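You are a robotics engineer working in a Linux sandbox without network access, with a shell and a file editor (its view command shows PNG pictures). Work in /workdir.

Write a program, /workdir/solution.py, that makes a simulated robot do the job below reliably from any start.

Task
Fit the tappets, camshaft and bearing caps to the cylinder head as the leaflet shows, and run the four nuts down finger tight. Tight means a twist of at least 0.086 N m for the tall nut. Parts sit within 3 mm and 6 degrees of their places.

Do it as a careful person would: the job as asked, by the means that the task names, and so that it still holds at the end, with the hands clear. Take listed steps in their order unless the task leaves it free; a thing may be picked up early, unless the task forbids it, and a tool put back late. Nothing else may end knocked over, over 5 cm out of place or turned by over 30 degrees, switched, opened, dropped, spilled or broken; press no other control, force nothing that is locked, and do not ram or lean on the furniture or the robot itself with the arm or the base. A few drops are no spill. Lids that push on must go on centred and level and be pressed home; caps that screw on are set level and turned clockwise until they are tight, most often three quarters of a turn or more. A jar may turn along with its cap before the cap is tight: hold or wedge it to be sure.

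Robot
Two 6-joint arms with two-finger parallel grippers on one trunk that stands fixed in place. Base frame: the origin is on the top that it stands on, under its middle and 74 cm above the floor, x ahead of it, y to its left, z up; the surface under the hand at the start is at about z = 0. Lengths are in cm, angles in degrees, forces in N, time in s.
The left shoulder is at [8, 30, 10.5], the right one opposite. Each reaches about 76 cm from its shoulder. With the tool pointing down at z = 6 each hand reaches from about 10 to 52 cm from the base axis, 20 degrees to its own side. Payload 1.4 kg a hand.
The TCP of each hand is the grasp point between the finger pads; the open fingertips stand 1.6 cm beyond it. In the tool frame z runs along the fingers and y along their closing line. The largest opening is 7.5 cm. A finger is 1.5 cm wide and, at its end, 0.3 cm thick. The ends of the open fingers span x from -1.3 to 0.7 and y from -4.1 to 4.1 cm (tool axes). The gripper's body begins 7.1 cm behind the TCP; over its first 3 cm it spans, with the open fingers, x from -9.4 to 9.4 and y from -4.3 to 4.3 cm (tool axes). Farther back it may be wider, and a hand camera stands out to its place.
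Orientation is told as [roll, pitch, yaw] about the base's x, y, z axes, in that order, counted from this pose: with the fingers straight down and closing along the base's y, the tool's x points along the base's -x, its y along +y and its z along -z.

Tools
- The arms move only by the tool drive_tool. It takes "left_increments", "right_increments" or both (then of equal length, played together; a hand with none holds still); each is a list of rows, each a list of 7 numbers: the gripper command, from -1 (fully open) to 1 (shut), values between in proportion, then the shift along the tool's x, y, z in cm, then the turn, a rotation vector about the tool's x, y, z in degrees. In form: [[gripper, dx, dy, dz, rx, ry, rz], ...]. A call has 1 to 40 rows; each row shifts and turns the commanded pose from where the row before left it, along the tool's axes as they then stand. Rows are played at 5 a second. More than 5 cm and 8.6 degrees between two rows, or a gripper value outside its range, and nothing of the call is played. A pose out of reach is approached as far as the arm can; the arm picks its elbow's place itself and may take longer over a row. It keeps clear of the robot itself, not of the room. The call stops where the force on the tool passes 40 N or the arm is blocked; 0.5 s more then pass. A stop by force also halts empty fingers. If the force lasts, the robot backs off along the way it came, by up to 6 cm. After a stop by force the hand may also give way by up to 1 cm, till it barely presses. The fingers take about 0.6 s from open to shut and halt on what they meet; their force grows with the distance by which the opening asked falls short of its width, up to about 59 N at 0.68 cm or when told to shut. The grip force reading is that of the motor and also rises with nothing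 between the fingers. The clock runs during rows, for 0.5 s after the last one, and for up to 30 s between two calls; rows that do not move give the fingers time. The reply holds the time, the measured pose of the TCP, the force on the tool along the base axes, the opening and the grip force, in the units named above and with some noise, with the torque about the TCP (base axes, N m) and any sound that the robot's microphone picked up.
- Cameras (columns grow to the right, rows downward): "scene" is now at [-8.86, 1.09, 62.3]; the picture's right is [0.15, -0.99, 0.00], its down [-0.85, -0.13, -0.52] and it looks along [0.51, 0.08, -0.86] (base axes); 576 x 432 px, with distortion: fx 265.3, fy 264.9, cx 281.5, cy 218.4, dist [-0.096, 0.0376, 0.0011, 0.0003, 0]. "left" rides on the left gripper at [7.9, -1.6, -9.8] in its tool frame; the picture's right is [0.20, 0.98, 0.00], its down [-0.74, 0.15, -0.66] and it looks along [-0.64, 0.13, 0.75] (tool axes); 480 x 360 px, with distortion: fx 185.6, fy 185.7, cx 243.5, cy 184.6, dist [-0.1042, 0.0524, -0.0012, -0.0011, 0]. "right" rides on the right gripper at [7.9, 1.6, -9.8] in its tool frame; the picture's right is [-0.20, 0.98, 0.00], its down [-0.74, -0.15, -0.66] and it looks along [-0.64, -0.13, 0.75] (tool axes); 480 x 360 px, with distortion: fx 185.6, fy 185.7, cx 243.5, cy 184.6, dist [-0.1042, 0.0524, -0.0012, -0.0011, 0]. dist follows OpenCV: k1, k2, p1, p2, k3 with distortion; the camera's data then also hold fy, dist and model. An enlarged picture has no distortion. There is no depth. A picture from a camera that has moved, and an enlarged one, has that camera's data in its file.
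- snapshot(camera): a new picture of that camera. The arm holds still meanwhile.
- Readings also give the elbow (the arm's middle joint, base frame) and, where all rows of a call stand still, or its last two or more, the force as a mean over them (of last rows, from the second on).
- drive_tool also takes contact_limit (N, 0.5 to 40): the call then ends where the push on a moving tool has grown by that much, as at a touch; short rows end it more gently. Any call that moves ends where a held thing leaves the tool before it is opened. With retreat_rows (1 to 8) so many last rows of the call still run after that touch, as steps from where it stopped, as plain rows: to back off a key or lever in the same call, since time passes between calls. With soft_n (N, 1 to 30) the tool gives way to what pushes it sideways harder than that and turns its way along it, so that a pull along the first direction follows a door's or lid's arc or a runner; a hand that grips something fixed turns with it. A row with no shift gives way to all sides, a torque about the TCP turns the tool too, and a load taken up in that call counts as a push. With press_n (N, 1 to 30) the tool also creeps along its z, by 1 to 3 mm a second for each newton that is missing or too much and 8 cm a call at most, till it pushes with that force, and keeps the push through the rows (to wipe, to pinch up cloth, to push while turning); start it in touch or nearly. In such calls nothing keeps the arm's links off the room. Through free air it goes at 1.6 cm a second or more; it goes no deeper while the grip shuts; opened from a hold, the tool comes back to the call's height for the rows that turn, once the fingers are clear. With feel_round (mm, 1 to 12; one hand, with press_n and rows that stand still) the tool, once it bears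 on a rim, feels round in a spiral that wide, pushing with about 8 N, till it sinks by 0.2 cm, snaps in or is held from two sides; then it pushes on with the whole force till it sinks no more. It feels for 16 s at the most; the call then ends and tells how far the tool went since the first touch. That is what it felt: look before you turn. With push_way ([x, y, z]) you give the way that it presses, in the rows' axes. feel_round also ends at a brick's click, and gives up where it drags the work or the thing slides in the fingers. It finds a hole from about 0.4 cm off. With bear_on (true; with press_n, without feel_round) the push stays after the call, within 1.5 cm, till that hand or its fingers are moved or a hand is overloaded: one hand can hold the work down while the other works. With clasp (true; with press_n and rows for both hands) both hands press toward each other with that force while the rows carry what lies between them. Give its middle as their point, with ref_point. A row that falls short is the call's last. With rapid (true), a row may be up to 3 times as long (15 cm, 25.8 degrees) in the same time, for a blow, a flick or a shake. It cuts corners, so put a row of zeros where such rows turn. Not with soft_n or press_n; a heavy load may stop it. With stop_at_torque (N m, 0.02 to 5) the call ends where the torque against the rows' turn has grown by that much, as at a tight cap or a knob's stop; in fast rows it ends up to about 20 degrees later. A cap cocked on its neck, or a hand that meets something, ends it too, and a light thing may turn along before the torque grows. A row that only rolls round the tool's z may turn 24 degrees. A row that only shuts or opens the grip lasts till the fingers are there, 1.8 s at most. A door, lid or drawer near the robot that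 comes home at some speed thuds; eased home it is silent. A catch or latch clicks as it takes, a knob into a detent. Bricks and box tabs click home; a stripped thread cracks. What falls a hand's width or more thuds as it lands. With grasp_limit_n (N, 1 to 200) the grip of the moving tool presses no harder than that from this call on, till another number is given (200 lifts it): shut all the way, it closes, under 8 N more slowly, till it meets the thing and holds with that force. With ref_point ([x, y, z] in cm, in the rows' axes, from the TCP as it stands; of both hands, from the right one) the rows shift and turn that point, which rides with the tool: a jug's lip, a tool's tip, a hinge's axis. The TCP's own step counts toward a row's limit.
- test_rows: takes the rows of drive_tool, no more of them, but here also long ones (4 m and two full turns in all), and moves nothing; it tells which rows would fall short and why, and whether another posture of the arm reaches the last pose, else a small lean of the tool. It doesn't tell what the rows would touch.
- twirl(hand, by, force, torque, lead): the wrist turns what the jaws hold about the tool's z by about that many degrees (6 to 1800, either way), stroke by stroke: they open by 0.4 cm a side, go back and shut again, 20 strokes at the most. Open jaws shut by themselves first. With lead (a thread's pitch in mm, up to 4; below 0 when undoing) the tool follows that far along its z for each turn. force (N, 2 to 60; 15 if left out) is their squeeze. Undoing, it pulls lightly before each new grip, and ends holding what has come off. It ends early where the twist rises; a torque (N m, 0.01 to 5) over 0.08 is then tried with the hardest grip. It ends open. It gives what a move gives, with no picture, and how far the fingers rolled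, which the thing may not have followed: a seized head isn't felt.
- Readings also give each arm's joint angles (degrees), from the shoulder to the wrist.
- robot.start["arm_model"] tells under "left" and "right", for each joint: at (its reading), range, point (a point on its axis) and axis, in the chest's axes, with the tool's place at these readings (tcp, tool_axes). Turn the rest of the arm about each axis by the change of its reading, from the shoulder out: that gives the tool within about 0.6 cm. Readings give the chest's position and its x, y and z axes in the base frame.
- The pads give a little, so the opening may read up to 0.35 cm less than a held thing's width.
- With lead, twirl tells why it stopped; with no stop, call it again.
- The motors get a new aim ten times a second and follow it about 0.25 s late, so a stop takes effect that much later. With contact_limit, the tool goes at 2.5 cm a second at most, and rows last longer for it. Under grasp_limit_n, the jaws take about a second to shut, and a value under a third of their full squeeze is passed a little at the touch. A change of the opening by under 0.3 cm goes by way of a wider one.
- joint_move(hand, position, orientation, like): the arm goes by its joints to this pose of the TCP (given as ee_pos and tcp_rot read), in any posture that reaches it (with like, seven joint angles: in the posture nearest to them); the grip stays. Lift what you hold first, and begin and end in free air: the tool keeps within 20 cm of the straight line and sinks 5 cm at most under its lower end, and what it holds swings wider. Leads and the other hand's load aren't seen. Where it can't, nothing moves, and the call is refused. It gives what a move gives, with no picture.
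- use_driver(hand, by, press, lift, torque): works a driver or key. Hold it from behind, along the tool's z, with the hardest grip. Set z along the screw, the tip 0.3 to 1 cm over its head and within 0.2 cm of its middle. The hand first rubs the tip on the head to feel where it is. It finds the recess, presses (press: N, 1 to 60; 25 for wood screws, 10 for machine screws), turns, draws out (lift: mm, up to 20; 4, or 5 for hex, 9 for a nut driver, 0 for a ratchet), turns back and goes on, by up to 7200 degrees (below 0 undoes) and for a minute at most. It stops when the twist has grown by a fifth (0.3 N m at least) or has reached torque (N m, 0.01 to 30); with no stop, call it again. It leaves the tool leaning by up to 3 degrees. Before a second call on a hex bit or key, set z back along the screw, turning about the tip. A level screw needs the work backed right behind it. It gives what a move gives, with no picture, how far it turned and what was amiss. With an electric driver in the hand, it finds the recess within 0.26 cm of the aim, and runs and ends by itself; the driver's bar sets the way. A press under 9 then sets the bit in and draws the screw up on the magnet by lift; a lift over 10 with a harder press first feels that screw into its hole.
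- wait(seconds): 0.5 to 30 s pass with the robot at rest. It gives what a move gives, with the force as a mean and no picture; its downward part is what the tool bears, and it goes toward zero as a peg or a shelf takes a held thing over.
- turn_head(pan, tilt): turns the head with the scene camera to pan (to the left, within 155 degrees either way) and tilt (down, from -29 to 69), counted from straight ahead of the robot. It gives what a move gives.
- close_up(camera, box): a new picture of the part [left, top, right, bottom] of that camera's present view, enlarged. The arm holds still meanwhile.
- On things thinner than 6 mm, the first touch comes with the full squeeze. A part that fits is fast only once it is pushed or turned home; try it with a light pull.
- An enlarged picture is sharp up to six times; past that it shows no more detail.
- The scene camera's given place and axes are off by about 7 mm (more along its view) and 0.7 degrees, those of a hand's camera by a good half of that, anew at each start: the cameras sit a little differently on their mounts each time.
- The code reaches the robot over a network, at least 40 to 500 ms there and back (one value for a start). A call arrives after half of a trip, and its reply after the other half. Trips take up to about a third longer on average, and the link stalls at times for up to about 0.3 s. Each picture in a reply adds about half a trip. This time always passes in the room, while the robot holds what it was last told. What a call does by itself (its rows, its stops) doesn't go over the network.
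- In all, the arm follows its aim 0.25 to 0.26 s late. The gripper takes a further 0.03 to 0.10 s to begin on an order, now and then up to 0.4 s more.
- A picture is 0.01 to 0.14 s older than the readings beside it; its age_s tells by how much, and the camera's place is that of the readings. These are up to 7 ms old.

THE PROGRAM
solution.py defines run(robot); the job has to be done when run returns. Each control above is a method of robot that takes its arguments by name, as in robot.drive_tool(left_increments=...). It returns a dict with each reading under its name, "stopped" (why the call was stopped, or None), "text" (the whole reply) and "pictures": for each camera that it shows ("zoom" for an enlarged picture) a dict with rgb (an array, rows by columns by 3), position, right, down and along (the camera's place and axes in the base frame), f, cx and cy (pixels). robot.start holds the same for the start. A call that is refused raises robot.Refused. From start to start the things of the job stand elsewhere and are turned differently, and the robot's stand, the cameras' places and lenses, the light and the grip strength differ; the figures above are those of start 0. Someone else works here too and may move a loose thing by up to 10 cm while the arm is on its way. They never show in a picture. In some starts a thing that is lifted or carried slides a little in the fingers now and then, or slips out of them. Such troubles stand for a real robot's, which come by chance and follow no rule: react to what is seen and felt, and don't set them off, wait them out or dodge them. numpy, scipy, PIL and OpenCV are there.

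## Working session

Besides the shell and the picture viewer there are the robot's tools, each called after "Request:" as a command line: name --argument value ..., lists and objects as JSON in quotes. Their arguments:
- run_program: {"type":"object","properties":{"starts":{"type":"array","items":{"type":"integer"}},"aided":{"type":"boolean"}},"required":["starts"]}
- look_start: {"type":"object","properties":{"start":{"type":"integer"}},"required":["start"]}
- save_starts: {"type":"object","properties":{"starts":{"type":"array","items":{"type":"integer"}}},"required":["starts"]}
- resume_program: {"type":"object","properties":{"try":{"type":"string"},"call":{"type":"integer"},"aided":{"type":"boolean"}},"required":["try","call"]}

Start 0 reads:
time_s: 0.0
left_ee_pos: [39.7, 29.52, 11.3]
left_tcp_rot: [-0.4, 0.9, 0.1]
left_contact_force: [-0.1, 0.8, -0.3]
left_moment: [0.01, -0.01, 0.04]
left_opening: 7.49
left_finger_force: 0.1
left_joint angles: [0.5, 25.3, 0.0, 76.5, 79.1, 89.6, 0.6]
left_elbow: [19.31, 29.88, 34.4]
right_ee_pos: [39.69, -29.62, 11.93]
right_tcp_rot: [0.5, 1.8, 1.0]
right_contact_force: [-0.6, 0.7, -1.0]
right_moment: [-0.01, -0.02, 0.04]
right_opening: 7.49
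right_finger_force: 0.1
right_joint angles: [0.5, 26.2, 0.0, 73.9, 81.7, 89.5, -0.5]
right_elbow: [19.7, -29.91, 34.21]
chest position: [0.0, -0.0, 10.52]
chest axes: [[1.0, 0.0, 0.0], [0.0, 1.0, 0.0], [0.0, 0.0, 1.0]]
head pan, tilt: [8.7, 58.8]
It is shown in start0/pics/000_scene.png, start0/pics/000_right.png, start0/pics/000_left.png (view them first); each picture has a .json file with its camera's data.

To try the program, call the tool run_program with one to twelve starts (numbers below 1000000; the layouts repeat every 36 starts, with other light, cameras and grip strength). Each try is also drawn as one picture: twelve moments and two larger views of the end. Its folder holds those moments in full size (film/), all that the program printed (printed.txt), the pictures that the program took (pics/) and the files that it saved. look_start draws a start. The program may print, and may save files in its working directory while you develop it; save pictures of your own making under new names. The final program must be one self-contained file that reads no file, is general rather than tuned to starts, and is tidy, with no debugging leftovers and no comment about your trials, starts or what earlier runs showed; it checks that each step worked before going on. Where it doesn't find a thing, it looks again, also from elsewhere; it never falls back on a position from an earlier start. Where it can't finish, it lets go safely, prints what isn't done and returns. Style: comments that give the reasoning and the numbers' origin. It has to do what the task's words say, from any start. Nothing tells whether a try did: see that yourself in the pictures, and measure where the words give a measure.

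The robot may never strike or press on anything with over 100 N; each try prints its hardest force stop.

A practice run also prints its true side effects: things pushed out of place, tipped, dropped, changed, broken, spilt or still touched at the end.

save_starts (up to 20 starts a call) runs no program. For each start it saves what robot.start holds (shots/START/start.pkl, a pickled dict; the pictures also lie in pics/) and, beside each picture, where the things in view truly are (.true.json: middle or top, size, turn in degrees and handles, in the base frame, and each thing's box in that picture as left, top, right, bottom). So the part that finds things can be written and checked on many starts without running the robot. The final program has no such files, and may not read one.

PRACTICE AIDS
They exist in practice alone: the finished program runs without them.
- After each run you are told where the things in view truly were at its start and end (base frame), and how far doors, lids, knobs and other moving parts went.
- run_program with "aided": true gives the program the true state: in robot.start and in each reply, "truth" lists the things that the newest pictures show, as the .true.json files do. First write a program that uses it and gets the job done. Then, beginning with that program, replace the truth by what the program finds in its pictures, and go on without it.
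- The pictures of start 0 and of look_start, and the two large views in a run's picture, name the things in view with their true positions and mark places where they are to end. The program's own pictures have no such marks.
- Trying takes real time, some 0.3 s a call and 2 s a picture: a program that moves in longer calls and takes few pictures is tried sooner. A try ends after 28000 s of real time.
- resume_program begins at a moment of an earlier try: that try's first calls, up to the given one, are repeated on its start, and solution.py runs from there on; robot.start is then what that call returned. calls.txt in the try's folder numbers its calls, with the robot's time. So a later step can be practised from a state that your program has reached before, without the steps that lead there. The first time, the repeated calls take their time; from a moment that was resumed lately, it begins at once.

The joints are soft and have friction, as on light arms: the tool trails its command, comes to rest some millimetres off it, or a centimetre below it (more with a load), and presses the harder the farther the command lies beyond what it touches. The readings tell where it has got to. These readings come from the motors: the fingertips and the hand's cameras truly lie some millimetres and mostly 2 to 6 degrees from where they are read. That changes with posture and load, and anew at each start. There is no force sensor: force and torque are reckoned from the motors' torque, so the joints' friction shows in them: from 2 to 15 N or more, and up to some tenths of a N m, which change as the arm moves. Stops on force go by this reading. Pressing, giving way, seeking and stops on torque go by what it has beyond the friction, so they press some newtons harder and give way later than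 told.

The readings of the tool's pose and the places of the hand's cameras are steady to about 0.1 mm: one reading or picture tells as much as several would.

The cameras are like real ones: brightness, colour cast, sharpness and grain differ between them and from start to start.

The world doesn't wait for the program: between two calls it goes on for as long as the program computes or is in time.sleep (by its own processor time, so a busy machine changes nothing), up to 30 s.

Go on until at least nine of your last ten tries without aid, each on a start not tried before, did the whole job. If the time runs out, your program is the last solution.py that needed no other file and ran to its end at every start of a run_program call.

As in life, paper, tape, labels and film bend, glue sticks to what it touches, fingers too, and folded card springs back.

```bash
cd /workdir; ls -laR . | head -50; nproc; free -g; python3 -c "import numpy, scipy, cv2, PIL; print(numpy.__version__, scipy.__version__, cv2.__version__, PIL.__version__)"; python3 --version
```

```text
.:
total 16
drwxr-xr-x  4 agent agent 4096 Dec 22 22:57 .
drwxr-xr-x 22 root  root  4096 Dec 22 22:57 ..
drwxr-xr-x  2 agent agent 4096 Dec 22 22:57 pics
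drwxr-xr-x  3 agent agent 4096 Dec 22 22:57 start0

./pics:
total 8
drwxr-xr-x 2 agent agent 4096 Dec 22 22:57 .
drwxr-xr-x 4 agent agent 4096 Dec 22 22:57 ..

./start0:
total 12
drwxr-xr-x 3 agent agent 4096 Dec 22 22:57 .
drwxr-xr-x 4 agent agent 4096 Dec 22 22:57 ..
drwxr-xr-x 2 agent agent 4096 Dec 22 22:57 pics

./start0/pics:
total 856
drwxr-xr-x 2 agent agent   4096 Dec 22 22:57 .
drwxr-xr-x 3 agent agent   4096 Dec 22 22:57 ..
-rw-r--r-- 1 agent agent    274 Jan  1  1970 000_left.json
-rw-r--r-- 1 agent agent 214290 Jan  1  1970 000_left.png
-rw-r--r-- 1 agent agent    276 Jan  1  1970 000_right.json
-rw-r--r-- 1 agent agent 262869 Jan  1  1970 000_right.png
-rw-r--r-- 1 agent agent    269 Jan  1  1970 000_scene.json
-rw-r--r-- 1 agent agent 370398 Jan  1  1970 000_scene.png
2
               total        used        free      shared  buff/cache   available
Mem:               3           0           3           0           0           3
Swap:              0           0           0
2.3.5 1.16.1 4.12.0 12.3.0
Python 3.13.15
```

View /workdir/start0/pics/000_scene.png

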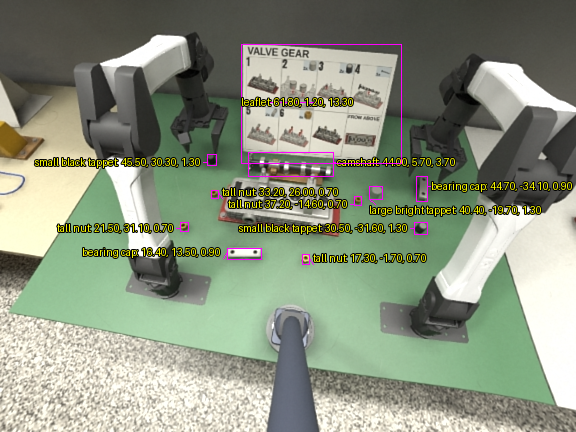

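View /workdir/start0/pics/000_right.png

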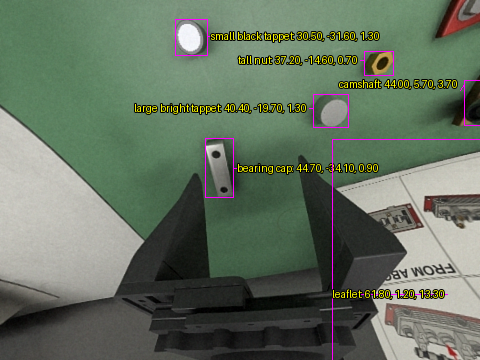

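View /workdir/start0/pics/000_left.png

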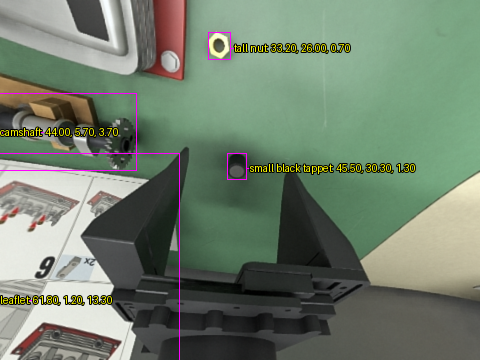

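Request:
save_starts --starts '[0,1,2,3,4,5,6,7,8,9,10,11,12,13,14,15,16,17,18,19]'

```text
shots/0: start.pkl, pics/000_scene.true.json, pics/000_right.true.json, pics/000_left.true.json
shots/1: start.pkl, pics/000_scene.true.json, pics/000_right.true.json, pics/000_left.true.json
shots/2: start.pkl, pics/000_scene.true.json, pics/000_right.true.json, pics/000_left.true.json
shots/3: start.pkl, pics/000_scene.true.json, pics/000_right.true.json, pics/000_left.true.json
shots/4: start.pkl, pics/000_scene.true.json, pics/000_right.true.json, pics/000_left.true.json
shots/5: start.pkl, pics/000_scene.true.json, pics/000_right.true.json, pics/000_left.true.json
shots/6: start.pkl, pics/000_scene.true.json, pics/000_right.true.json, pics/000_left.true.json
shots/7: start.pkl, pics/000_scene.true.json, pics/000_right.true.json, pics/000_left.true.json
shots/8: start.pkl, pics/000_scene.true.json, pics/000_right.true.json, pics/000_left.true.json
shots/9: start.pkl, pics/000_scene.true.json, pics/000_right.true.json, pics/000_left.true.json
shots/10: start.pkl, pics/000_scene.true.json, pics/000_right.true.json, pics/000_left.true.json
shots/11: start.pkl, pics/000_scene.true.json, pics/000_right.true.json, pics/000_left.true.json
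shots/12: start.pkl, pics/000_scene.true.json, pics/000_right.true.json, pics/000_left.true.json
shots/13: start.pkl, pics/000_scene.true.json, pics/000_right.true.json, pics/000_left.true.json
shots/14: start.pkl, pics/000_scene.true.json, pics/000_right.true.json, pics/000_left.true.json
shots/15: start.pkl, pics/000_scene.true.json, pics/000_right.true.json, pics/000_left.true.json
shots/16: start.pkl, pics/000_scene.true.json, pics/000_right.true.json, pics/000_left.true.json
shots/17: start.pkl, pics/000_scene.true.json, pics/000_right.true.json, pics/000_left.true.json
shots/18: start.pkl, pics/000_scene.true.json, pics/000_right.true.json, pics/000_left.true.json
shots/19: start.pkl, pics/000_scene.true.json, pics/000_right.true.json, pics/000_left.true.json
```

```bash
cd /workdir; cat start0/pics/*.json; ls -R shots | head -40
```

```text
{"position": [31.98, 27.99, 21.19], "right": [-0.204, 0.979, -0.0024], "down": [0.7478, 0.1574, 0.6449], "along": [0.6317, 0.1298, -0.7642], "f": 185.6, "cx": 243.5, "cy": 184.6, "fy": 185.7, "dist": [-0.1042, 0.0524, -0.0012, -0.0011, 0], "model": "radial", "age_s": 0.106}{"position": [32.08, -28.19, 21.92], "right": [0.187, 0.9823, 0.0049], "down": [0.7606, -0.1479, 0.6322], "along": [0.6218, -0.1145, -0.7748], "f": 185.6, "cx": 243.5, "cy": 184.6, "fy": 185.7, "dist": [-0.1042, 0.0524, -0.0012, -0.0011, 0], "model": "radial", "age_s": 0.109}{"position": [-8.86, 1.09, 62.3], "right": [0.151, -0.9885, 0.0], "down": [-0.8459, -0.1292, -0.5175], "along": [0.5116, 0.0782, -0.8557], "f": 265.3, "cx": 281.5, "cy": 218.4, "fy": 264.9, "dist": [-0.096, 0.0376, 0.0011, 0.0003, 0], "model": "radial", "age_s": 0.106}shots:
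0
1
10
11
12
13
14
15
16
17
18
19
2
3
4
5
6
7
8
9

shots/0:
pics
start.pkl

shots/0/pics:
000_left.json
000_left.png
000_left.true.json
000_right.json
000_right.png
000_right.true.json
000_scene.json
000_scene.png
000_scene.true.json

shots/1:
pics
start.pkl
```

```bash
cd /workdir; cat shots/0/pics/000_scene.true.json; echo; python3 -c "
import pickle, numpy as np
s=pickle.load(open('shots/0/start.pkl','rb'))
for k,v in s.items():
    if k=='pictures':
        for c,p in v.items():
            print(c,{kk:(vv.shape if hasattr(vv,'shape') and vv.ndim>1 else vv) for kk,vv in p.items()})
    else: print(k,':',v)
"
```

```text
{"time_s": 0.0, "things": [{"name": "small black tappet", "centre": [30.5, -31.6, 1.3], "size": [2.4, 2.4, 2.6], "yaw": 115.0, "tilt": 0, "foot_top_z": [0.0, 2.6], "box": [414, 222, 427, 234]}, {"name": "large bright tappet", "centre": [40.4, -19.7, 1.3], "size": [2.9, 2.9, 2.6], "yaw": 8.0, "tilt": 0, "foot_top_z": [0.0, 2.6], "box": [369, 186, 382, 199]}, {"name": "small black tappet", "centre": [45.5, 30.3, 1.3], "size": [2.4, 2.4, 2.6], "yaw": -165.0, "tilt": 0, "foot_top_z": [0.0, 2.6], "box": [207, 154, 216, 165]}, {"name": "bearing cap", "centre": [16.4, 13.5, 0.9], "size": [2.2, 8.2, 1.8], "yaw": 9.0, "tilt": 0, "foot_top_z": [0.0, 1.8], "box": [227, 248, 261, 259]}, {"name": "bearing cap", "centre": [44.7, -34.1, 0.9], "size": [2.2, 8.2, 1.8], "yaw": -100.0, "tilt": 0, "foot_top_z": [0.0, 1.8], "box": [416, 176, 427, 201]}, {"name": "camshaft", "centre": [44.0, 5.7, 3.7], "size": [24.3, 5.5, 5.5], "yaw": -90.0, "tilt": 0, "foot_top_z": [0.9, 6.4], "box": [248, 152, 333, 176]}, {"name": "tall nut", "centre": [33.2, 26.0, 0.7], "size": [1.7, 2.0, 1.4], "yaw": 112.0, "tilt": 0, "foot_top_z": [0.0, 1.4], "box": [211, 190, 218, 198]}, {"name": "tall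 nut", "centre": [21.5, 31.1, 0.7], "size": [1.7, 2.0, 1.4], "yaw": -91.0, "tilt": 0, "foot_top_z": [0.0, 1.4], "box": [180, 222, 188, 231]}, {"name": "tall nut", "centre": [37.2, -14.6, 0.7], "size": [1.7, 2.0, 1.4], "yaw": -3.0, "tilt": 0, "foot_top_z": [0.0, 1.4], "box": [354, 196, 361, 205]}, {"name": "tall nut", "centre": [17.3, -1.7, 0.7], "size": [1.7, 2.0, 1.4], "yaw": 81.0, "tilt": 0, "foot_top_z": [0.0, 1.4], "box": [302, 254, 309, 264]}, {"name": "leaflet", "centre": [61.8, 1.2, 13.3], "size": [42.0, 19.3, 26.5], "yaw": -87.0, "tilt": 0, "foot_top_z": [0.0, 26.5], "box": [241, 44, 401, 163]}]}
stopped : None
text : time_s: 0.0
left_ee_pos: [39.7, 29.52, 11.3]
left_tcp_rot: [-0.4, 0.9, 0.1]
left_contact_force: [-0.1, 0.8, -0.3]
left_moment: [0.01, -0.01, 0.04]
left_opening: 7.49
left_finger_force: 0.1
left_joint angles: [0.5, 25.3, 0.0, 76.5, 79.1, 89.6, 0.6]
left_elbow: [19.31, 29.88, 34.4]
right_ee_pos: [39.69, -29.62, 11.93]
right_tcp_rot: [0.5, 1.8, 1.0]
right_contact_force: [-0.6, 0.7, -1.0]
right_moment: [-0.01, -0.02, 0.04]
right_opening: 7.49
right_finger_force: 0.1
right_joint angles: [0.5, 26.2, 0.0, 73.9, 81.7, 89.5, -0.5]
right_elbow: [19.7, -29.91, 34.21]
chest position: [0.0, -0.0, 10.52]
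chest axes: [[1.0, 0.0, 0.0], [0.0, 1.0, 0.0], [0.0, 0.0, 1.0]]
head pan, tilt: [8.7, 58.8]
time_s : 0.0
left_ee_pos : [39.7, 29.52, 11.3]
left_tcp_rot : [-0.4, 0.9, 0.1]
left_contact_force : [-0.1, 0.8, -0.3]
left_moment : [0.01, -0.01, 0.04]
left_opening : 7.49
left_finger_force : 0.1
left_joint angles : [0.5, 25.3, 0.0, 76.5, 79.1, 89.6, 0.6]
left_elbow : [19.31, 29.88, 34.4]
right_ee_pos : [39.69, -29.62, 11.93]
right_tcp_rot : [0.5, 1.8, 1.0]
right_contact_force : [-0.6, 0.7, -1.0]
right_moment : [-0.01, -0.02, 0.04]
right_opening : 7.49
right_finger_force : 0.1
right_joint angles : [0.5, 26.2, 0.0, 73.9, 81.7, 89.5, -0.5]
right_elbow : [19.7, -29.91, 34.21]
chest position : [0.0, -0.0, 10.52]
chest axes : [[1.0, 0.0, 0.0], [0.0, 1.0, 0.0], [0.0, 0.0, 1.0]]
head pan, tilt : [8.7, 58.8]
scene {'position': array([-8.86,  1.09, 62.3 ]), 'right': array([ 0.151 , -0.9885,  0.    ]), 'down': array([-0.8459, -0.1292, -0.5175]), 'along': array([ 0.5116,  0.0782, -0.8557]), 'f': 265.3, 'cx': 281.5, 'cy': 218.4, 'fy': 264.9, 'dist': array([-0.096 ,  0.0376,  0.0011,  0.0003,  0.    ]), 'model': 'radial', 'age_s': 0.106, 'rgb': (432, 576, 3)}
right {'position': array([ 32.08, -28.19,  21.92]), 'right': array([0.187 , 0.9823, 0.0049]), 'down': array([ 0.7606, -0.1479,  0.6322]), 'along': array([ 0.6218, -0.1145, -0.7748]), 'f': 185.6, 'cx': 243.5, 'cy': 184.6, 'fy': 185.7, 'dist': array([-0.1042,  0.0524, -0.0012, -0.0011,  0.    ]), 'model': 'radial', 'age_s': 0.109, 'rgb': (360, 480, 3)}
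left {'position': array([31.98, 27.99, 21.19]), 'right': array([-0.204 ,  0.979 , -0.0024]), 'down': array([0.7478, 0.1574, 0.6449]), 'along': array([ 0.6317,  0.1298, -0.7642]), 'f': 185.6, 'cx': 243.5, 'cy': 184.6, 'fy': 185.7, 'dist': array([-0.1042,  0.0524, -0.0012, -0.0011,  0.    ]), 'model': 'radial', 'age_s': 0.106, 'rgb': (360, 480, 3)}
arm_model : {'left': {'at': [0.54, 25.26, 0.0, 76.52, 79.1, 89.59, 0.61], 'range': [[-148.0, 173.0], [-88.0, 118.0], [0.0, 0.0], [2.0, 175.0], [-88.0, 88.0], [2.0, 178.0], [-118.0, 118.0]], 'point': [[6.0, 30.0, -4.09], [8.0, 29.98, 0.0], [8.0, 29.98, 0.0], [19.26, 29.87, 23.88], [44.47, 29.64, 24.75], [48.31, 29.6, 17.29], [44.31, 29.62, 13.82]], 'axis': [[0.0, 0.0, -1.0], [0.0094, 1.0, 0.0], [0.0, 0.0, 0.0], [0.0094, 1.0, 0.0], [0.0094, 1.0, 0.0], [0.9998, -0.0094, -0.0153], [0.0154, 0.007, 0.9999]], 'slides': [False, False, False, False, False, False, False], 'tcp': [39.7, 29.52, 0.79], 'tool_axes': [[-0.9999, -0.0013, 0.0154], [-0.0014, 1.0, -0.007], [-0.0154, -0.007, -0.9999]]}, 'right': {'at': [0.47, 26.19, 0.0, 73.91, 81.68, 89.47, -0.5], 'range': [[-148.0, 173.0], [-88.0, 118.0], [0.0, 0.0], [2.0, 175.0], [-88.0, 88.0], [2.0, 178.0], [-118.0, 118.0]], 'point': [[6.0, -30.0, -4.09], [8.0, -29.98, 0.0], [8.0, -29.98, 0.0], [19.65, -29.89, 23.69], [44.82, -29.68, 25.3], [48.54, -29.65, 17.78], [44.48, -29.65, 14.38]], 'axis': [[0.0, 0.0, 1.0], [-0.0081, 1.0, 0.0], [0.0, 0.0, 0.0], [-0.0081, 1.0, 0.0], [-0.0081, 1.0, 0.0], [-0.9995, -0.0081, 0.0311], [-0.0311, 0.0091, -0.9995]], 'slides': [False, False, False, False, False, False, False], 'tcp': [39.68, -29.61, 1.42], 'tool_axes': [[-0.9994, -0.0168, 0.031], [-0.0165, 0.9998, 0.0096], [-0.0311, 0.0091, -0.9995]]}}
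```

```bash
cd /workdir; mkdir -p v; python3 -c "
from PIL import Image
for g in range(2):
  W=Image.new('RGB',(576*3,432*3))
  for i in range(9):
    W.paste(Image.open(f'shots/{g*9+i}/pics/000_scene.png'),((i%3)*576,(i//3)*432))
  W.save(f'v/m{g}.png')
"
```

```text
(no output)
```

View /workdir/v/m0.png

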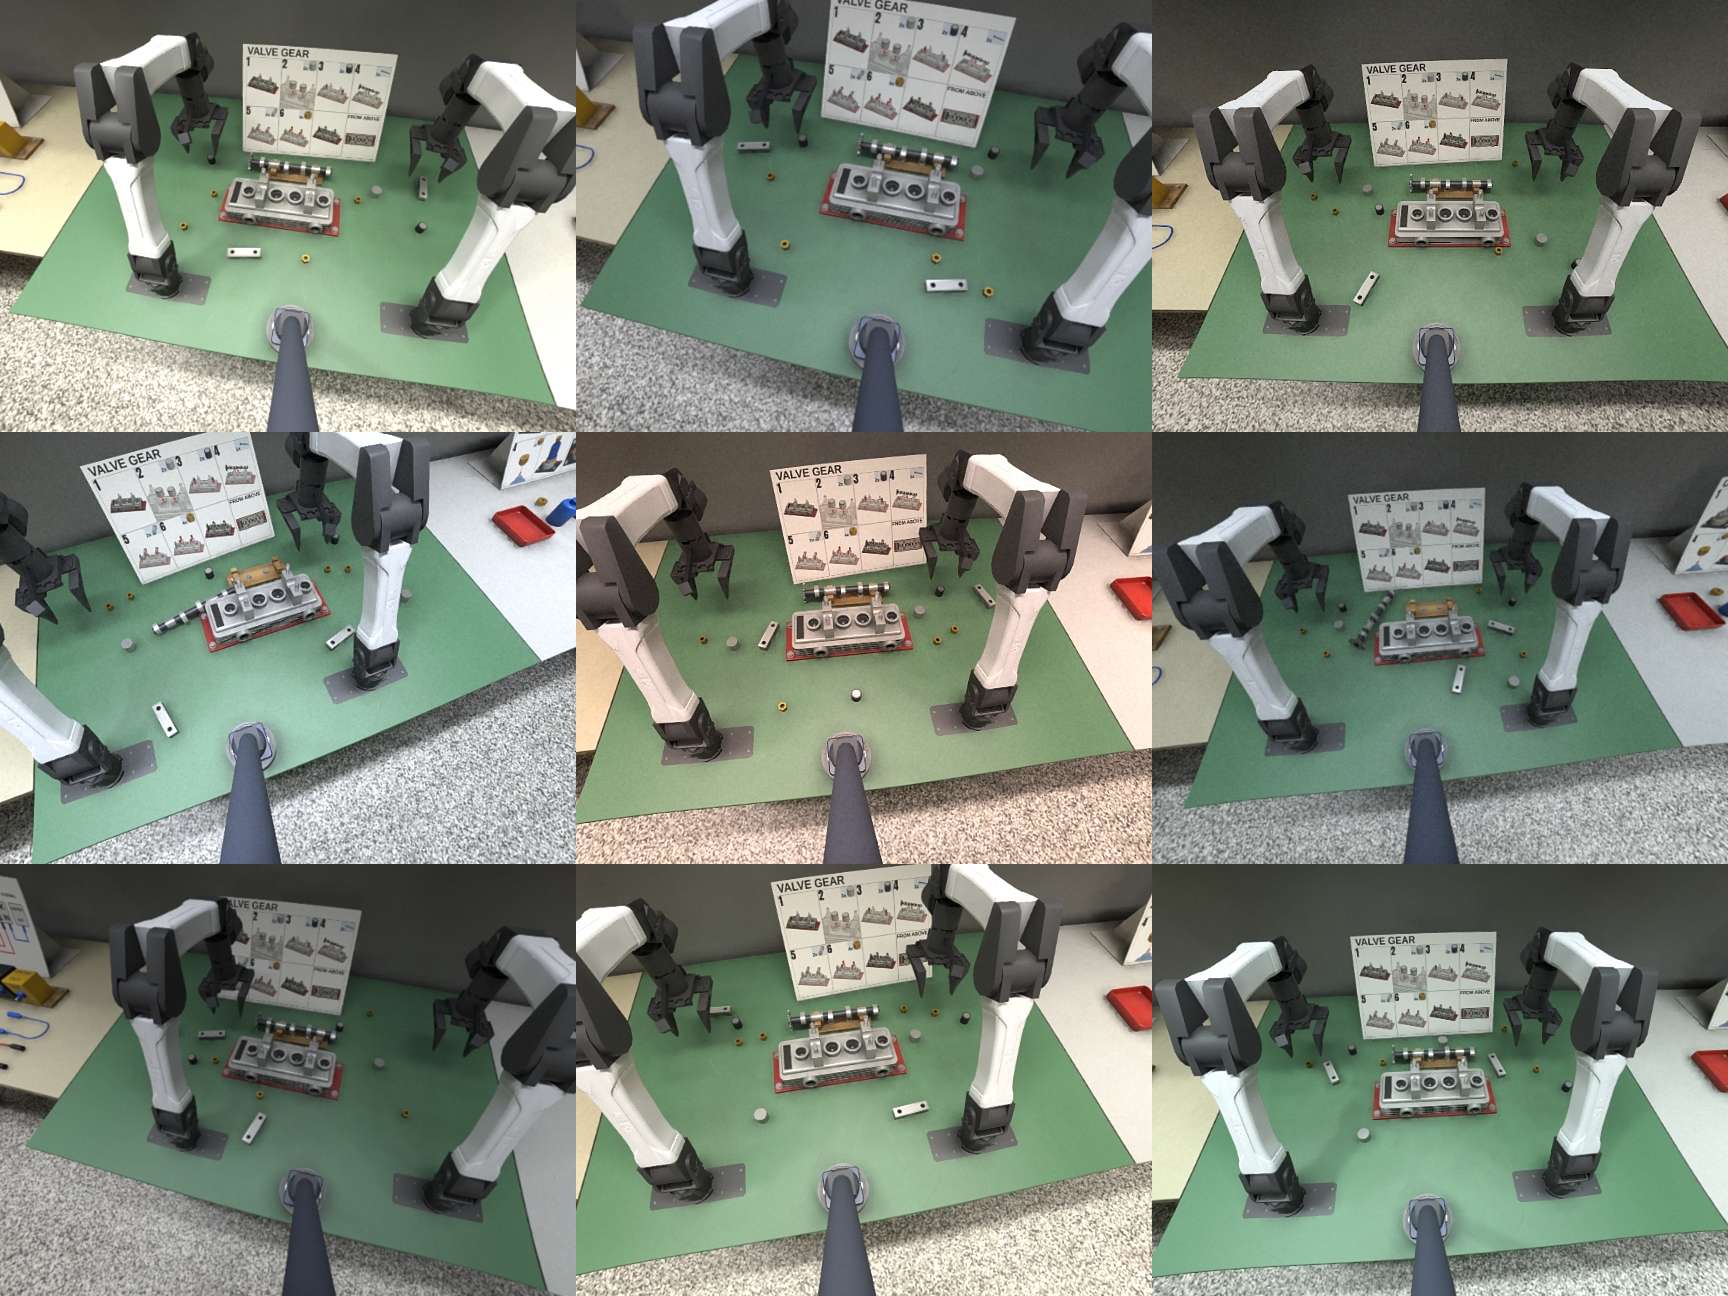

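View /workdir/v/m1.png

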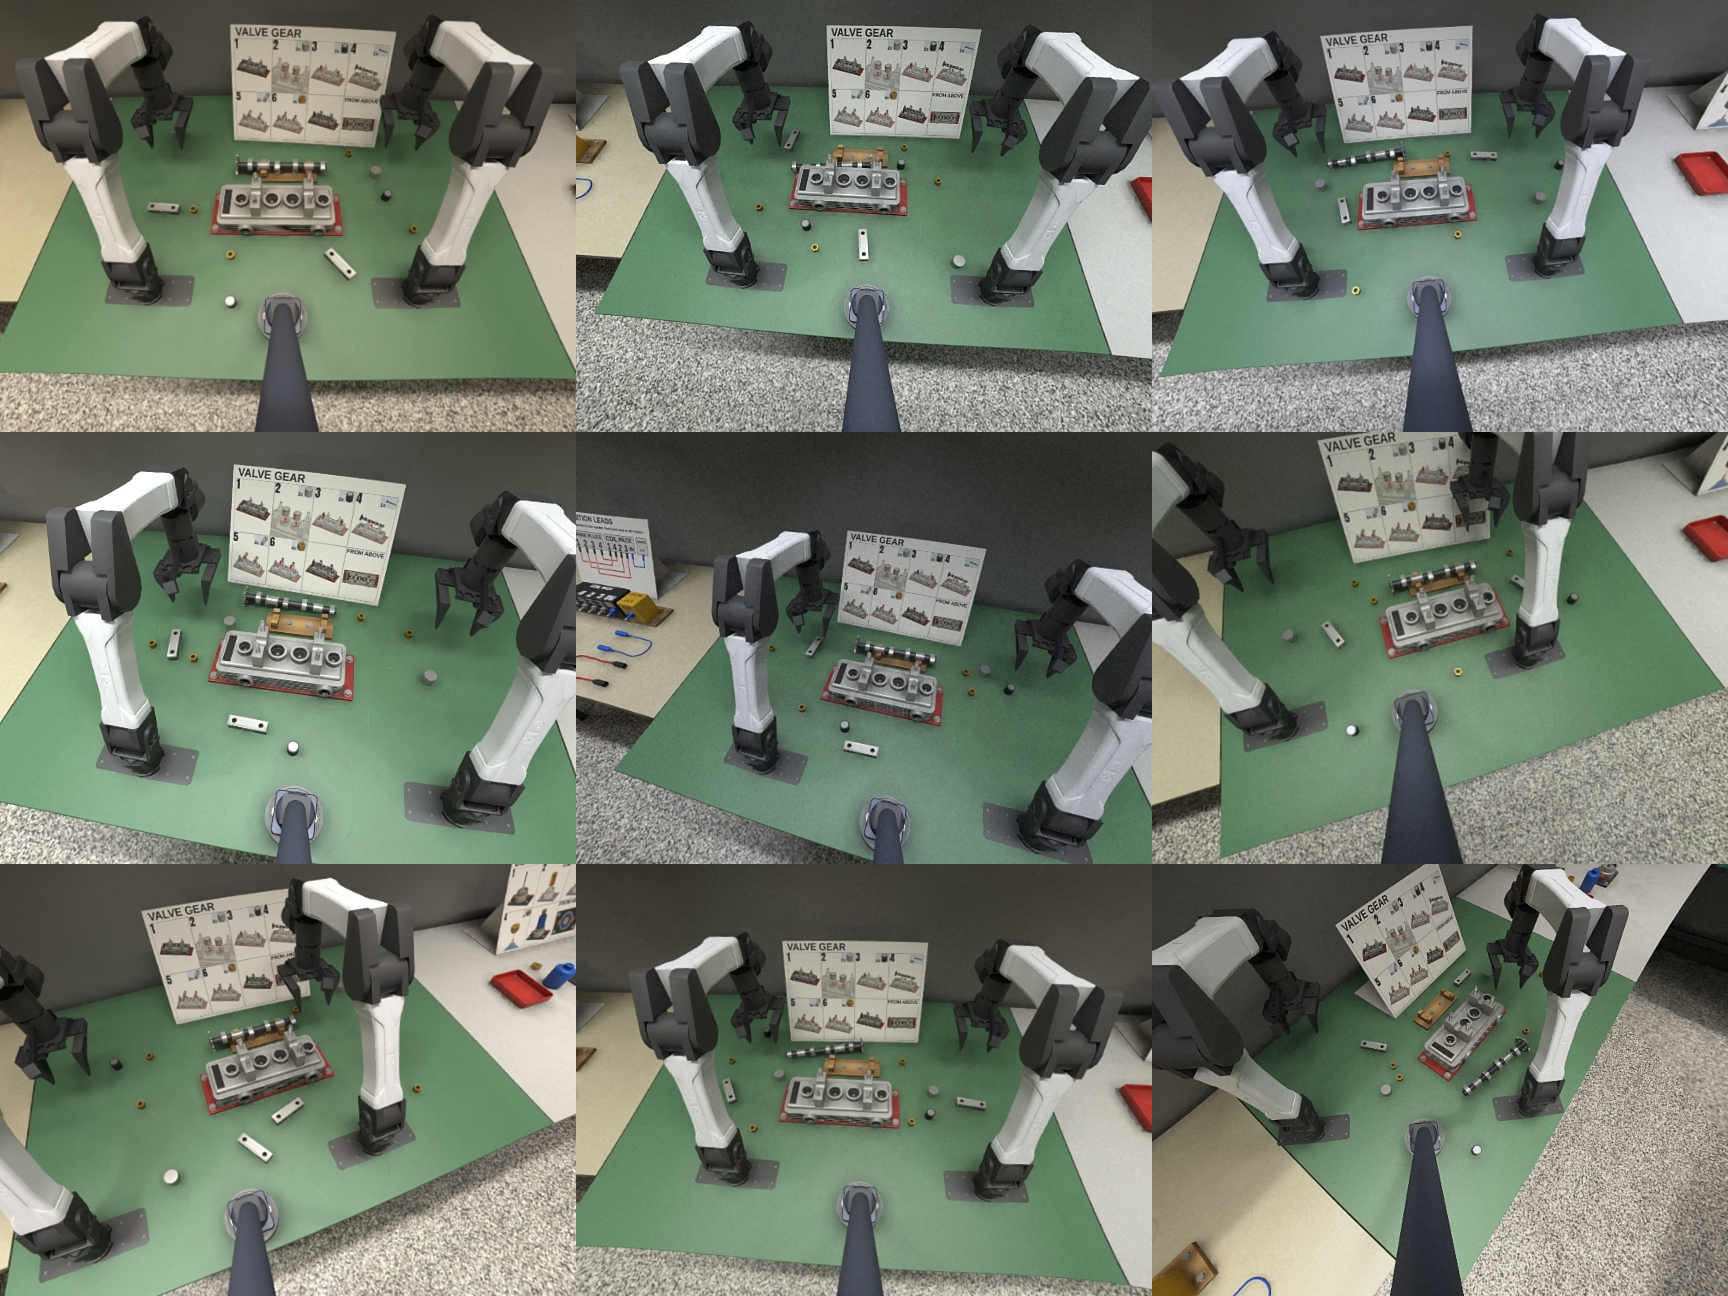

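```bash
cd /workdir; cat > solution.py <<'EOF'
import numpy as np
def run(robot):
    print([k for k in dir(robot) if not k.startswith('_')])
    print(robot.start.get('truth'))
    r=robot.close_up(camera='scene', box=[235,40,405,168])
    print(r['text']); print({k:v for k,v in r['pictures']['zoom'].items() if k!='rgb'}, r['pictures']['zoom']['rgb'].shape, r.keys())
    robot.close_up(camera='scene', box=[240,50,330,115])
    robot.close_up(camera='scene', box=[310,55,400,120])
    robot.close_up(camera='scene', box=[240,100,330,165])
    robot.close_up(camera='scene', box=[305,105,395,170])
    robot.close_up(camera='scene', box=[210,140,350,245])
    robot.close_up(camera='scene', box=[215,150,290,230])
    robot.close_up(camera='scene', box=[275,150,350,240])
    robot.close_up(camera='scene', box=[220,235,320,275])
    robot.close_up(camera='scene', box=[345,170,440,240])
    r=robot.close_up(camera='right', box=[160,0,400,200])
    print(r['text']); print({k:v for k,v in r['pictures']['zoom'].items() if k!='rgb'}, r['pictures']['zoom']['rgb'].shape, r.keys())
    r=robot.snapshot(camera='right')
    print(r['text'])
    r=robot.wait(seconds=0.5)
    print(r)
EOF
```

```text
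(no output)
```

Request:
run_program --starts '[0]' --aided true

```text
start 0: the program ran to its end; ended at 7 s after 13 calls; force stops 0; side effects: none; picture: runs/002_start0/film.png
truly, at the start (base frame, cm): small black tappet middle [30.5, -31.6, 1.3], turned 115.0 degrees; large bright tappet middle [40.4, -19.7, 1.3], turned 8.0 degrees; small black tappet middle [45.5, 30.3, 1.3], turned -165.0 degrees; bearing cap middle [16.4, 13.5, 0.9], turned 9.0 degrees; bearing cap middle [44.7, -34.1, 0.9], turned -100.0 degrees; camshaft middle [44.0, 5.7, 3.7], turned -90.0 degrees; tall nut middle [33.2, 26.0, 0.7], turned 112.0 degrees; tall nut middle [21.5, 31.1, 0.7], turned -91.0 degrees; tall nut middle [37.2, -14.6, 0.7], turned -3.0 degrees; tall nut middle [17.3, -1.7, 0.7], turned 81.0 degrees; leaflet middle [61.8, 1.2, 13.3], turned -87.0 degrees
truly, at the end (base frame, cm): small black tappet middle [30.5, -31.6, 1.3], turned 115.0 degrees; large bright tappet middle [40.4, -19.7, 1.3], turned 8.0 degrees; small black tappet middle [45.5, 30.3, 1.3], turned -165.0 degrees; bearing cap middle [16.4, 13.5, 0.9], turned 9.0 degrees; bearing cap middle [44.7, -34.1, 0.9], turned -100.0 degrees; camshaft middle [44.0, 5.7, 3.7], turned -90.0 degrees; tall nut middle [33.2, 26.0, 0.7], turned 112.0 degrees; tall nut middle [21.5, 31.1, 0.7], turned -91.0 degrees; tall nut middle [37.2, -14.6, 0.7], turned -3.0 degrees; tall nut middle [17.3, -1.7, 0.7], turned 81.0 degrees; leaflet middle [61.8, 1.2, 13.3], turned -87.0 degrees
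[0.5, 26.2, 0.0, 73.9, 81.7, 89.5, -0.5]\nright_elbow: [19.7, -29.91, 34.21]\nchest position: [0.0, -0.0, 10.52]\nchest axes: [[1.0, 0.0, 0.0], [0.0, 1.0, 0.0], [0.0, 0.0, 1.0]]\nhead pan, tilt: [8.7, 58.8]', 'time_s': 7.2, 'left_ee_pos': [39.71, 29.49, 11.3], 'left_tcp_rot': [-0.4, 0.9, 0.0], 'left_contact_force': [-0.2, -0.2, 0.1], 'left_mean force': [0.18, -0.06, -0.06], 'left_moment': [0.01, 0.0, 0.01], 'left_opening': 7.49, 'left_finger_force': 0.2, 'left_joint angles': [0.6, 25.3, 0.0, 76.5, 79.1, 89.6, 0.6], 'left_elbow': [19.31, 29.88, 34.4], 'right_ee_pos': [39.7, -29.6, 11.93], 'right_tcp_rot': [0.6, 1.8, 1.0], 'right_contact_force': [0.1, -0.2, 0.4], 'right_mean force': [-0.18, 0.09, 0.13], 'right_moment': [-0.02, 0.0, -0.02], 'right_opening': 7.49, 'right_finger_force': 0.0, 'right_joint angles': [0.5, 26.2, 0.0, 73.9, 81.7, 89.5, -0.5], 'right_elbow': [19.7, -29.91, 34.21], 'chest position': [0.0, -0.0, 10.52], 'chest axes': [[1.0, 0.0, 0.0], [0.0, 1.0, 0.0], [0.0, 0.0, 1.0]], 'head pan, tilt': [8.7, 58.8], 'truth': [{'name': 'small black tappet', 'centre': [30.5, -31.6, 1.3], 'size': [2.4, 2.4, 2.6], 'yaw': 115.0, 'tilt': 0, 'foot_top_z': [0.0, 2.6]}, {'name': 'large bright tappet', 'centre': [40.4, -19.7, 1.3], 'size': [2.9, 2.9, 2.6], 'yaw': 8.0, 'tilt': 0, 'foot_top_z': [0.0, 2.6]}, {'name': 'small black tappet', 'centre': [45.5, 30.3, 1.3], 'size': [2.4, 2.4, 2.6], 'yaw': -165.0, 'tilt': 0, 'foot_top_z': [0.0, 2.6]}, {'name': 'bearing cap', 'centre': [16.4, 13.5, 0.9], 'size': [2.2, 8.2, 1.8], 'yaw': 9.0, 'tilt': 0, 'foot_top_z': [0.0, 1.8]}, {'name': 'bearing cap', 'centre': [44.7, -34.1, 0.9], 'size': [2.2, 8.2, 1.8], 'yaw': -100.0, 'tilt': 0, 'foot_top_z': [0.0, 1.8]}, {'name': 'camshaft', 'centre': [44.0, 5.7, 3.7], 'size': [24.3, 5.5, 5.5], 'yaw':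 -90.0, 'tilt': 0, 'foot_top_z': [0.9, 6.4]}, {'name': 'tall nut', 'centre': [33.2, 26.0, 0.7], 'size': [1.7, 2.0, 1.4], 'yaw': 112.0, 'tilt': 0, 'foot_top_z': [0.0, 1.4]}, {'name': 'tall nut', 'centre': [21.5, 31.1, 0.7], 'size': [1.7, 2.0, 1.4], 'yaw': -91.0, 'tilt': 0, 'foot_top_z': [0.0, 1.4]}, {'name': 'tall nut', 'centre': [37.2, -14.6, 0.7], 'size': [1.7, 2.0, 1.4], 'yaw': -3.0, 'tilt': 0, 'foot_top_z': [0.0, 1.4]}, {'name': 'tall nut', 'centre': [17.3, -1.7, 0.7], 'size': [1.7, 2.0, 1.4], 'yaw': 81.0, 'tilt': 0, 'foot_top_z': [0.0, 1.4]}, {'name': 'leaflet', 'centre': [61.8, 1.2, 13.3], 'size': [42.0, 19.3, 26.5], 'yaw': -87.0, 'tilt': 0, 'foot_top_z': [0.0, 26.5]}], 'pictures': {}}
```

```bash
cd /workdir; ls runs/002_start0 runs/002_start0/*/; head -c 5000 runs/002_start0/printed.txt; cat runs/002_start0/calls.txt
```

```text
runs/002_start0:
calls.txt
film
film.png
pics
printed.txt
solution.py

runs/002_start0/film/:
00_0s.png
01_0s.png
02_0s.png
03_5s.png
04_5s.png
05_5s.png
06_5s.png
07_5s.png
08_5s.png
09_7s.png
10_7s.png
11_7s.png

runs/002_start0/pics/:
000_left.json
000_left.png
000_right.json
000_right.png
000_scene.json
000_scene.png
001_zoom.json
001_zoom.png
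002_zoom.json
002_zoom.png
003_zoom.json
003_zoom.png
004_zoom.json
004_zoom.png
005_zoom.json
005_zoom.png
006_zoom.json
006_zoom.png
007_zoom.json
007_zoom.png
008_zoom.json
008_zoom.png
009_zoom.json
009_zoom.png
010_zoom.json
010_zoom.png
011_zoom.json
011_zoom.png
013_right.json
013_right.png
['Refused', 'start']
[{'name': 'small black tappet', 'centre': [30.5, -31.6, 1.3], 'size': [2.4, 2.4, 2.6], 'yaw': 115.0, 'tilt': 0, 'foot_top_z': [0.0, 2.6]}, {'name': 'large bright tappet', 'centre': [40.4, -19.7, 1.3], 'size': [2.9, 2.9, 2.6], 'yaw': 8.0, 'tilt': 0, 'foot_top_z': [0.0, 2.6]}, {'name': 'small black tappet', 'centre': [45.5, 30.3, 1.3], 'size': [2.4, 2.4, 2.6], 'yaw': -165.0, 'tilt': 0, 'foot_top_z': [0.0, 2.6]}, {'name': 'bearing cap', 'centre': [16.4, 13.5, 0.9], 'size': [2.2, 8.2, 1.8], 'yaw': 9.0, 'tilt': 0, 'foot_top_z': [0.0, 1.8]}, {'name': 'bearing cap', 'centre': [44.7, -34.1, 0.9], 'size': [2.2, 8.2, 1.8], 'yaw': -100.0, 'tilt': 0, 'foot_top_z': [0.0, 1.8]}, {'name': 'camshaft', 'centre': [44.0, 5.7, 3.7], 'size': [24.3, 5.5, 5.5], 'yaw': -90.0, 'tilt': 0, 'foot_top_z': [0.9, 6.4]}, {'name': 'tall nut', 'centre': [33.2, 26.0, 0.7], 'size': [1.7, 2.0, 1.4], 'yaw': 112.0, 'tilt': 0, 'foot_top_z': [0.0, 1.4]}, {'name': 'tall nut', 'centre': [21.5, 31.1, 0.7], 'size': [1.7, 2.0, 1.4], 'yaw': -91.0, 'tilt': 0, 'foot_top_z': [0.0, 1.4]}, {'name': 'tall nut', 'centre': [37.2, -14.6, 0.7], 'size': [1.7, 2.0, 1.4], 'yaw': -3.0, 'tilt': 0, 'foot_top_z': [0.0, 1.4]}, {'name': 'tall nut', 'centre': [17.3, -1.7, 0.7], 'size': [1.7, 2.0, 1.4], 'yaw': 81.0, 'tilt': 0, 'foot_top_z': [0.0, 1.4]}, {'name': 'leaflet', 'centre': [61.8, 1.2, 13.3], 'size': [42.0, 19.3, 26.5], 'yaw': -87.0, 'tilt': 0, 'foot_top_z': [0.0, 26.5]}]
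3.16 times; it has an f, cx and cy of its own
{'position': array([-8.86,  1.09, 62.3 ]), 'right': array([ 0.151 , -0.9885,  0.    ]), 'down': array([-0.8459, -0.1292, -0.5175]), 'along': array([ 0.5116,  0.0782, -0.8557]), 'f': 837.3, 'cx': 159.0, 'cy': 595.5, 'age_s': 0.106} (435, 576, 3) dict_keys(['stopped', 'text', '3.16 times; it has an f, cx and cy of its own', 'truth', 'pictures'])
1.71 times; it has an f, cx and cy of its own
{'position': array([ 32.08, -28.18,  21.91]), 'right': array([0.1864, 0.9824, 0.0052]), 'down': array([ 0.7604, -0.1477,  0.6324]), 'along': array([ 0.6221, -0.1139, -0.7747]), 'f': 316.6, 'cx': 173.0, 'cy': 330.3, 'age_s': 0.096} (358, 480, 3) dict_keys(['stopped', 'text', '1.71 times; it has an f, cx and cy of its own', 'truth', 'pictures'])
taken
{'stopped': None, 'text': 'time_s: 7.2\nleft_ee_pos: [39.71, 29.49, 11.3]\nleft_tcp_rot: [-0.4, 0.9, 0.0]\nleft_contact_force: [-0.2, -0.2, 0.1]\nleft_mean force: [0.18, -0.06, -0.06]\nleft_moment: [0.01, 0.0, 0.01]\nleft_opening: 7.49\nleft_finger_force: 0.2\nleft_joint angles: [0.6, 25.3, 0.0, 76.5, 79.1, 89.6, 0.6]\nleft_elbow: [19.31, 29.88, 34.4]\nright_ee_pos: [39.7, -29.6, 11.93]\nright_tcp_rot: [0.6, 1.8, 1.0]\nright_contact_force: [0.1, -0.2, 0.4]\nright_mean force: [-0.18, 0.09, 0.13]\nright_moment: [-0.02, 0.0, -0.02]\nright_opening: 7.49\nright_finger_force: 0.0\nright_joint angles: [0.5, 26.2, 0.0, 73.9, 81.7, 89.5, -0.5]\nright_elbow: [19.7, -29.91, 34.21]\nchest position: [0.0, -0.0, 10.52]\nchest axes: [[1.0, 0.0, 0.0], [0.0, 1.0, 0.0], [0.0, 0.0, 1.0]]\nhead pan, tilt: [8.7, 58.8]', 'time_s': 7.2, 'left_ee_pos': [39.71, 29.49, 11.3], 'left_tcp_rot': [-0.4, 0.9, 0.0], 'left_contact_force': [-0.2, -0.2, 0.1], 'left_mean force': [0.18, -0.06, -0.06], 'left_moment': [0.01, 0.0, 0.01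], 'left_opening': 7.49, 'left_finger_force': 0.2, 'left_joint angles': [0.6, 25.3, 0.0, 76.5, 79.1, 89.6, 0.6], 'left_elbow': [19.31, 29.88, 34.4], 'right_ee_pos': [39.7, -29.6, 11.93], 'right_tcp_rot': [0.6, 1.8, 1.0], 'right_contact_force': [0.1, -0.2, 0.4], 'right_mean force': [-0.18, 0.09, 0.13], 'right_moment': [-0.02, 0.0, -0.02], 'right_opening': 7.49, 'right_finger_force': 0.0, 'right_joint angles': [0.5, 26.2, 0.0, 73.9, 81.7, 89.5, -0.5], 'right_elbow': [19.7, -29.91, 34.21], 'chest position': [0.0, -0.0, 10.52], 'chest axes': [[1.0, 0.0, 0.0], [0.0, 1.0, 0.0], [0.0, 0.0, 1.0]], 'head pan, tilt': [8.7, 58.8], 'truth': [{'name': 'small black tappet', 'centre': [30.5, -31.6, 1.3], 'size': [2.4, 2.4, 2.6], 'yaw': 115.0, 'tilt': 0, 'foot_top_z': [0.0, 2.6]}, {'name': 'large bright tappet', 'centre': [40.4, -19.7, 1.3], 'size': [2.9, 2.9, 2.6], 'yaw': 8.0, 'tilt': 0, 'foot_top_z': [0.0, 2.6]}, {'name': 'small black tappet', 'centre': [45.5, 30.3, 1.3], 'size': [2.4, 2.4, 2.6], 'yaw': -165.0, 'tilt': 0, 'foot_top_z': [0.0, 2.6]}, {'name': 'bearing cap', 'centre': [16.4, 13.5, 0.9], 'size': [2.2, 8.2, 1.8], 'yaw': 9.0, 'tilt': 0, 'foot_top_z': [0.0, 1.8]}, {'name': 'bearing cap', 'centre': [44.7, -34.1, 0.9], 'size': [2.2, 8.2, 1.8], 'yaw': -100.0, 'tilt': 0, 'foot_top_z': [0.0, 1.8]}, {'name': 'camshaft', 'centre': [44.0, 5.7, 3.7], 'size': [24.3, 5.5, 5.5], 'yaw': -90.0, 'tilt': 0, 'foot_top_z': [0.9, 6.4]}, {'name': 'tall nut', 'centre': [33.2, 26.0, 0.7], 'size': [1.7, 2.0, 1.4], 'yaw': 112.0, 'tilt': 0, 'foot_top_z': [0.0, 1.4]}, {'name': 'tall nut', 'centre': [21.5, 31.1, 0.7], 'size': [1.7, 2.0, 1.4], 'yaw': -91.0, 'tilt': 0, 'foot_top_z': [0.0, 1.4]}, {'name': 'tall nut', 'centre': [37.2, -14.6, 0.7]1 0.2 s close_up
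2 0.7 s close_up
3 1.2 s close_up
4 1.8 s close_up
5 2.3 s close_up
6 2.8 s close_up
7 3.2 s close_up
8 3.7 s close_up
9 4.2 s close_up
10 4.7 s close_up
11 5.2 s close_up
12 5.7 s snapshot
13 7.2 s wait
```

```bash
cd /workdir; cat > mont.py <<'EOF'
import sys
from PIL import Image, ImageDraw
def mont(out, files, cols=3, scale=1.0, label=True):
    ims=[Image.open(f).convert('RGB') for f in files]
    if scale!=1: ims=[i.resize((int(i.width*scale),int(i.height*scale)),Image.LANCZOS) for i in ims]
    w=max(i.width for i in ims); h=max(i.height for i in ims)
    rows=(len(ims)+cols-1)//cols
    W=Image.new('RGB',(w*cols,h*rows))
    d=ImageDraw.Draw(W)
    for k,i in enumerate(ims):
        W.paste(i,((k%cols)*w,(k//cols)*h))
        if label: d.text(((k%cols)*w+3,(k//cols)*h+3),'/'.join(files[k].split('/')[-3::2]),fill=(255,255,0))
    W.save(out)
if __name__=='__main__':
    mont(sys.argv[1], sys.argv[4:], int(sys.argv[2]), float(sys.argv[3]))
EOF
python3 mont.py v/a.png 2 1.4 runs/002_start0/pics/00{2,3,4,5}_zoom.png; python3 mont.py v/b.png 2 1.4 runs/002_start0/pics/0{06,07,08,09,10,11}_zoom.png
```

```text
(no output)
```

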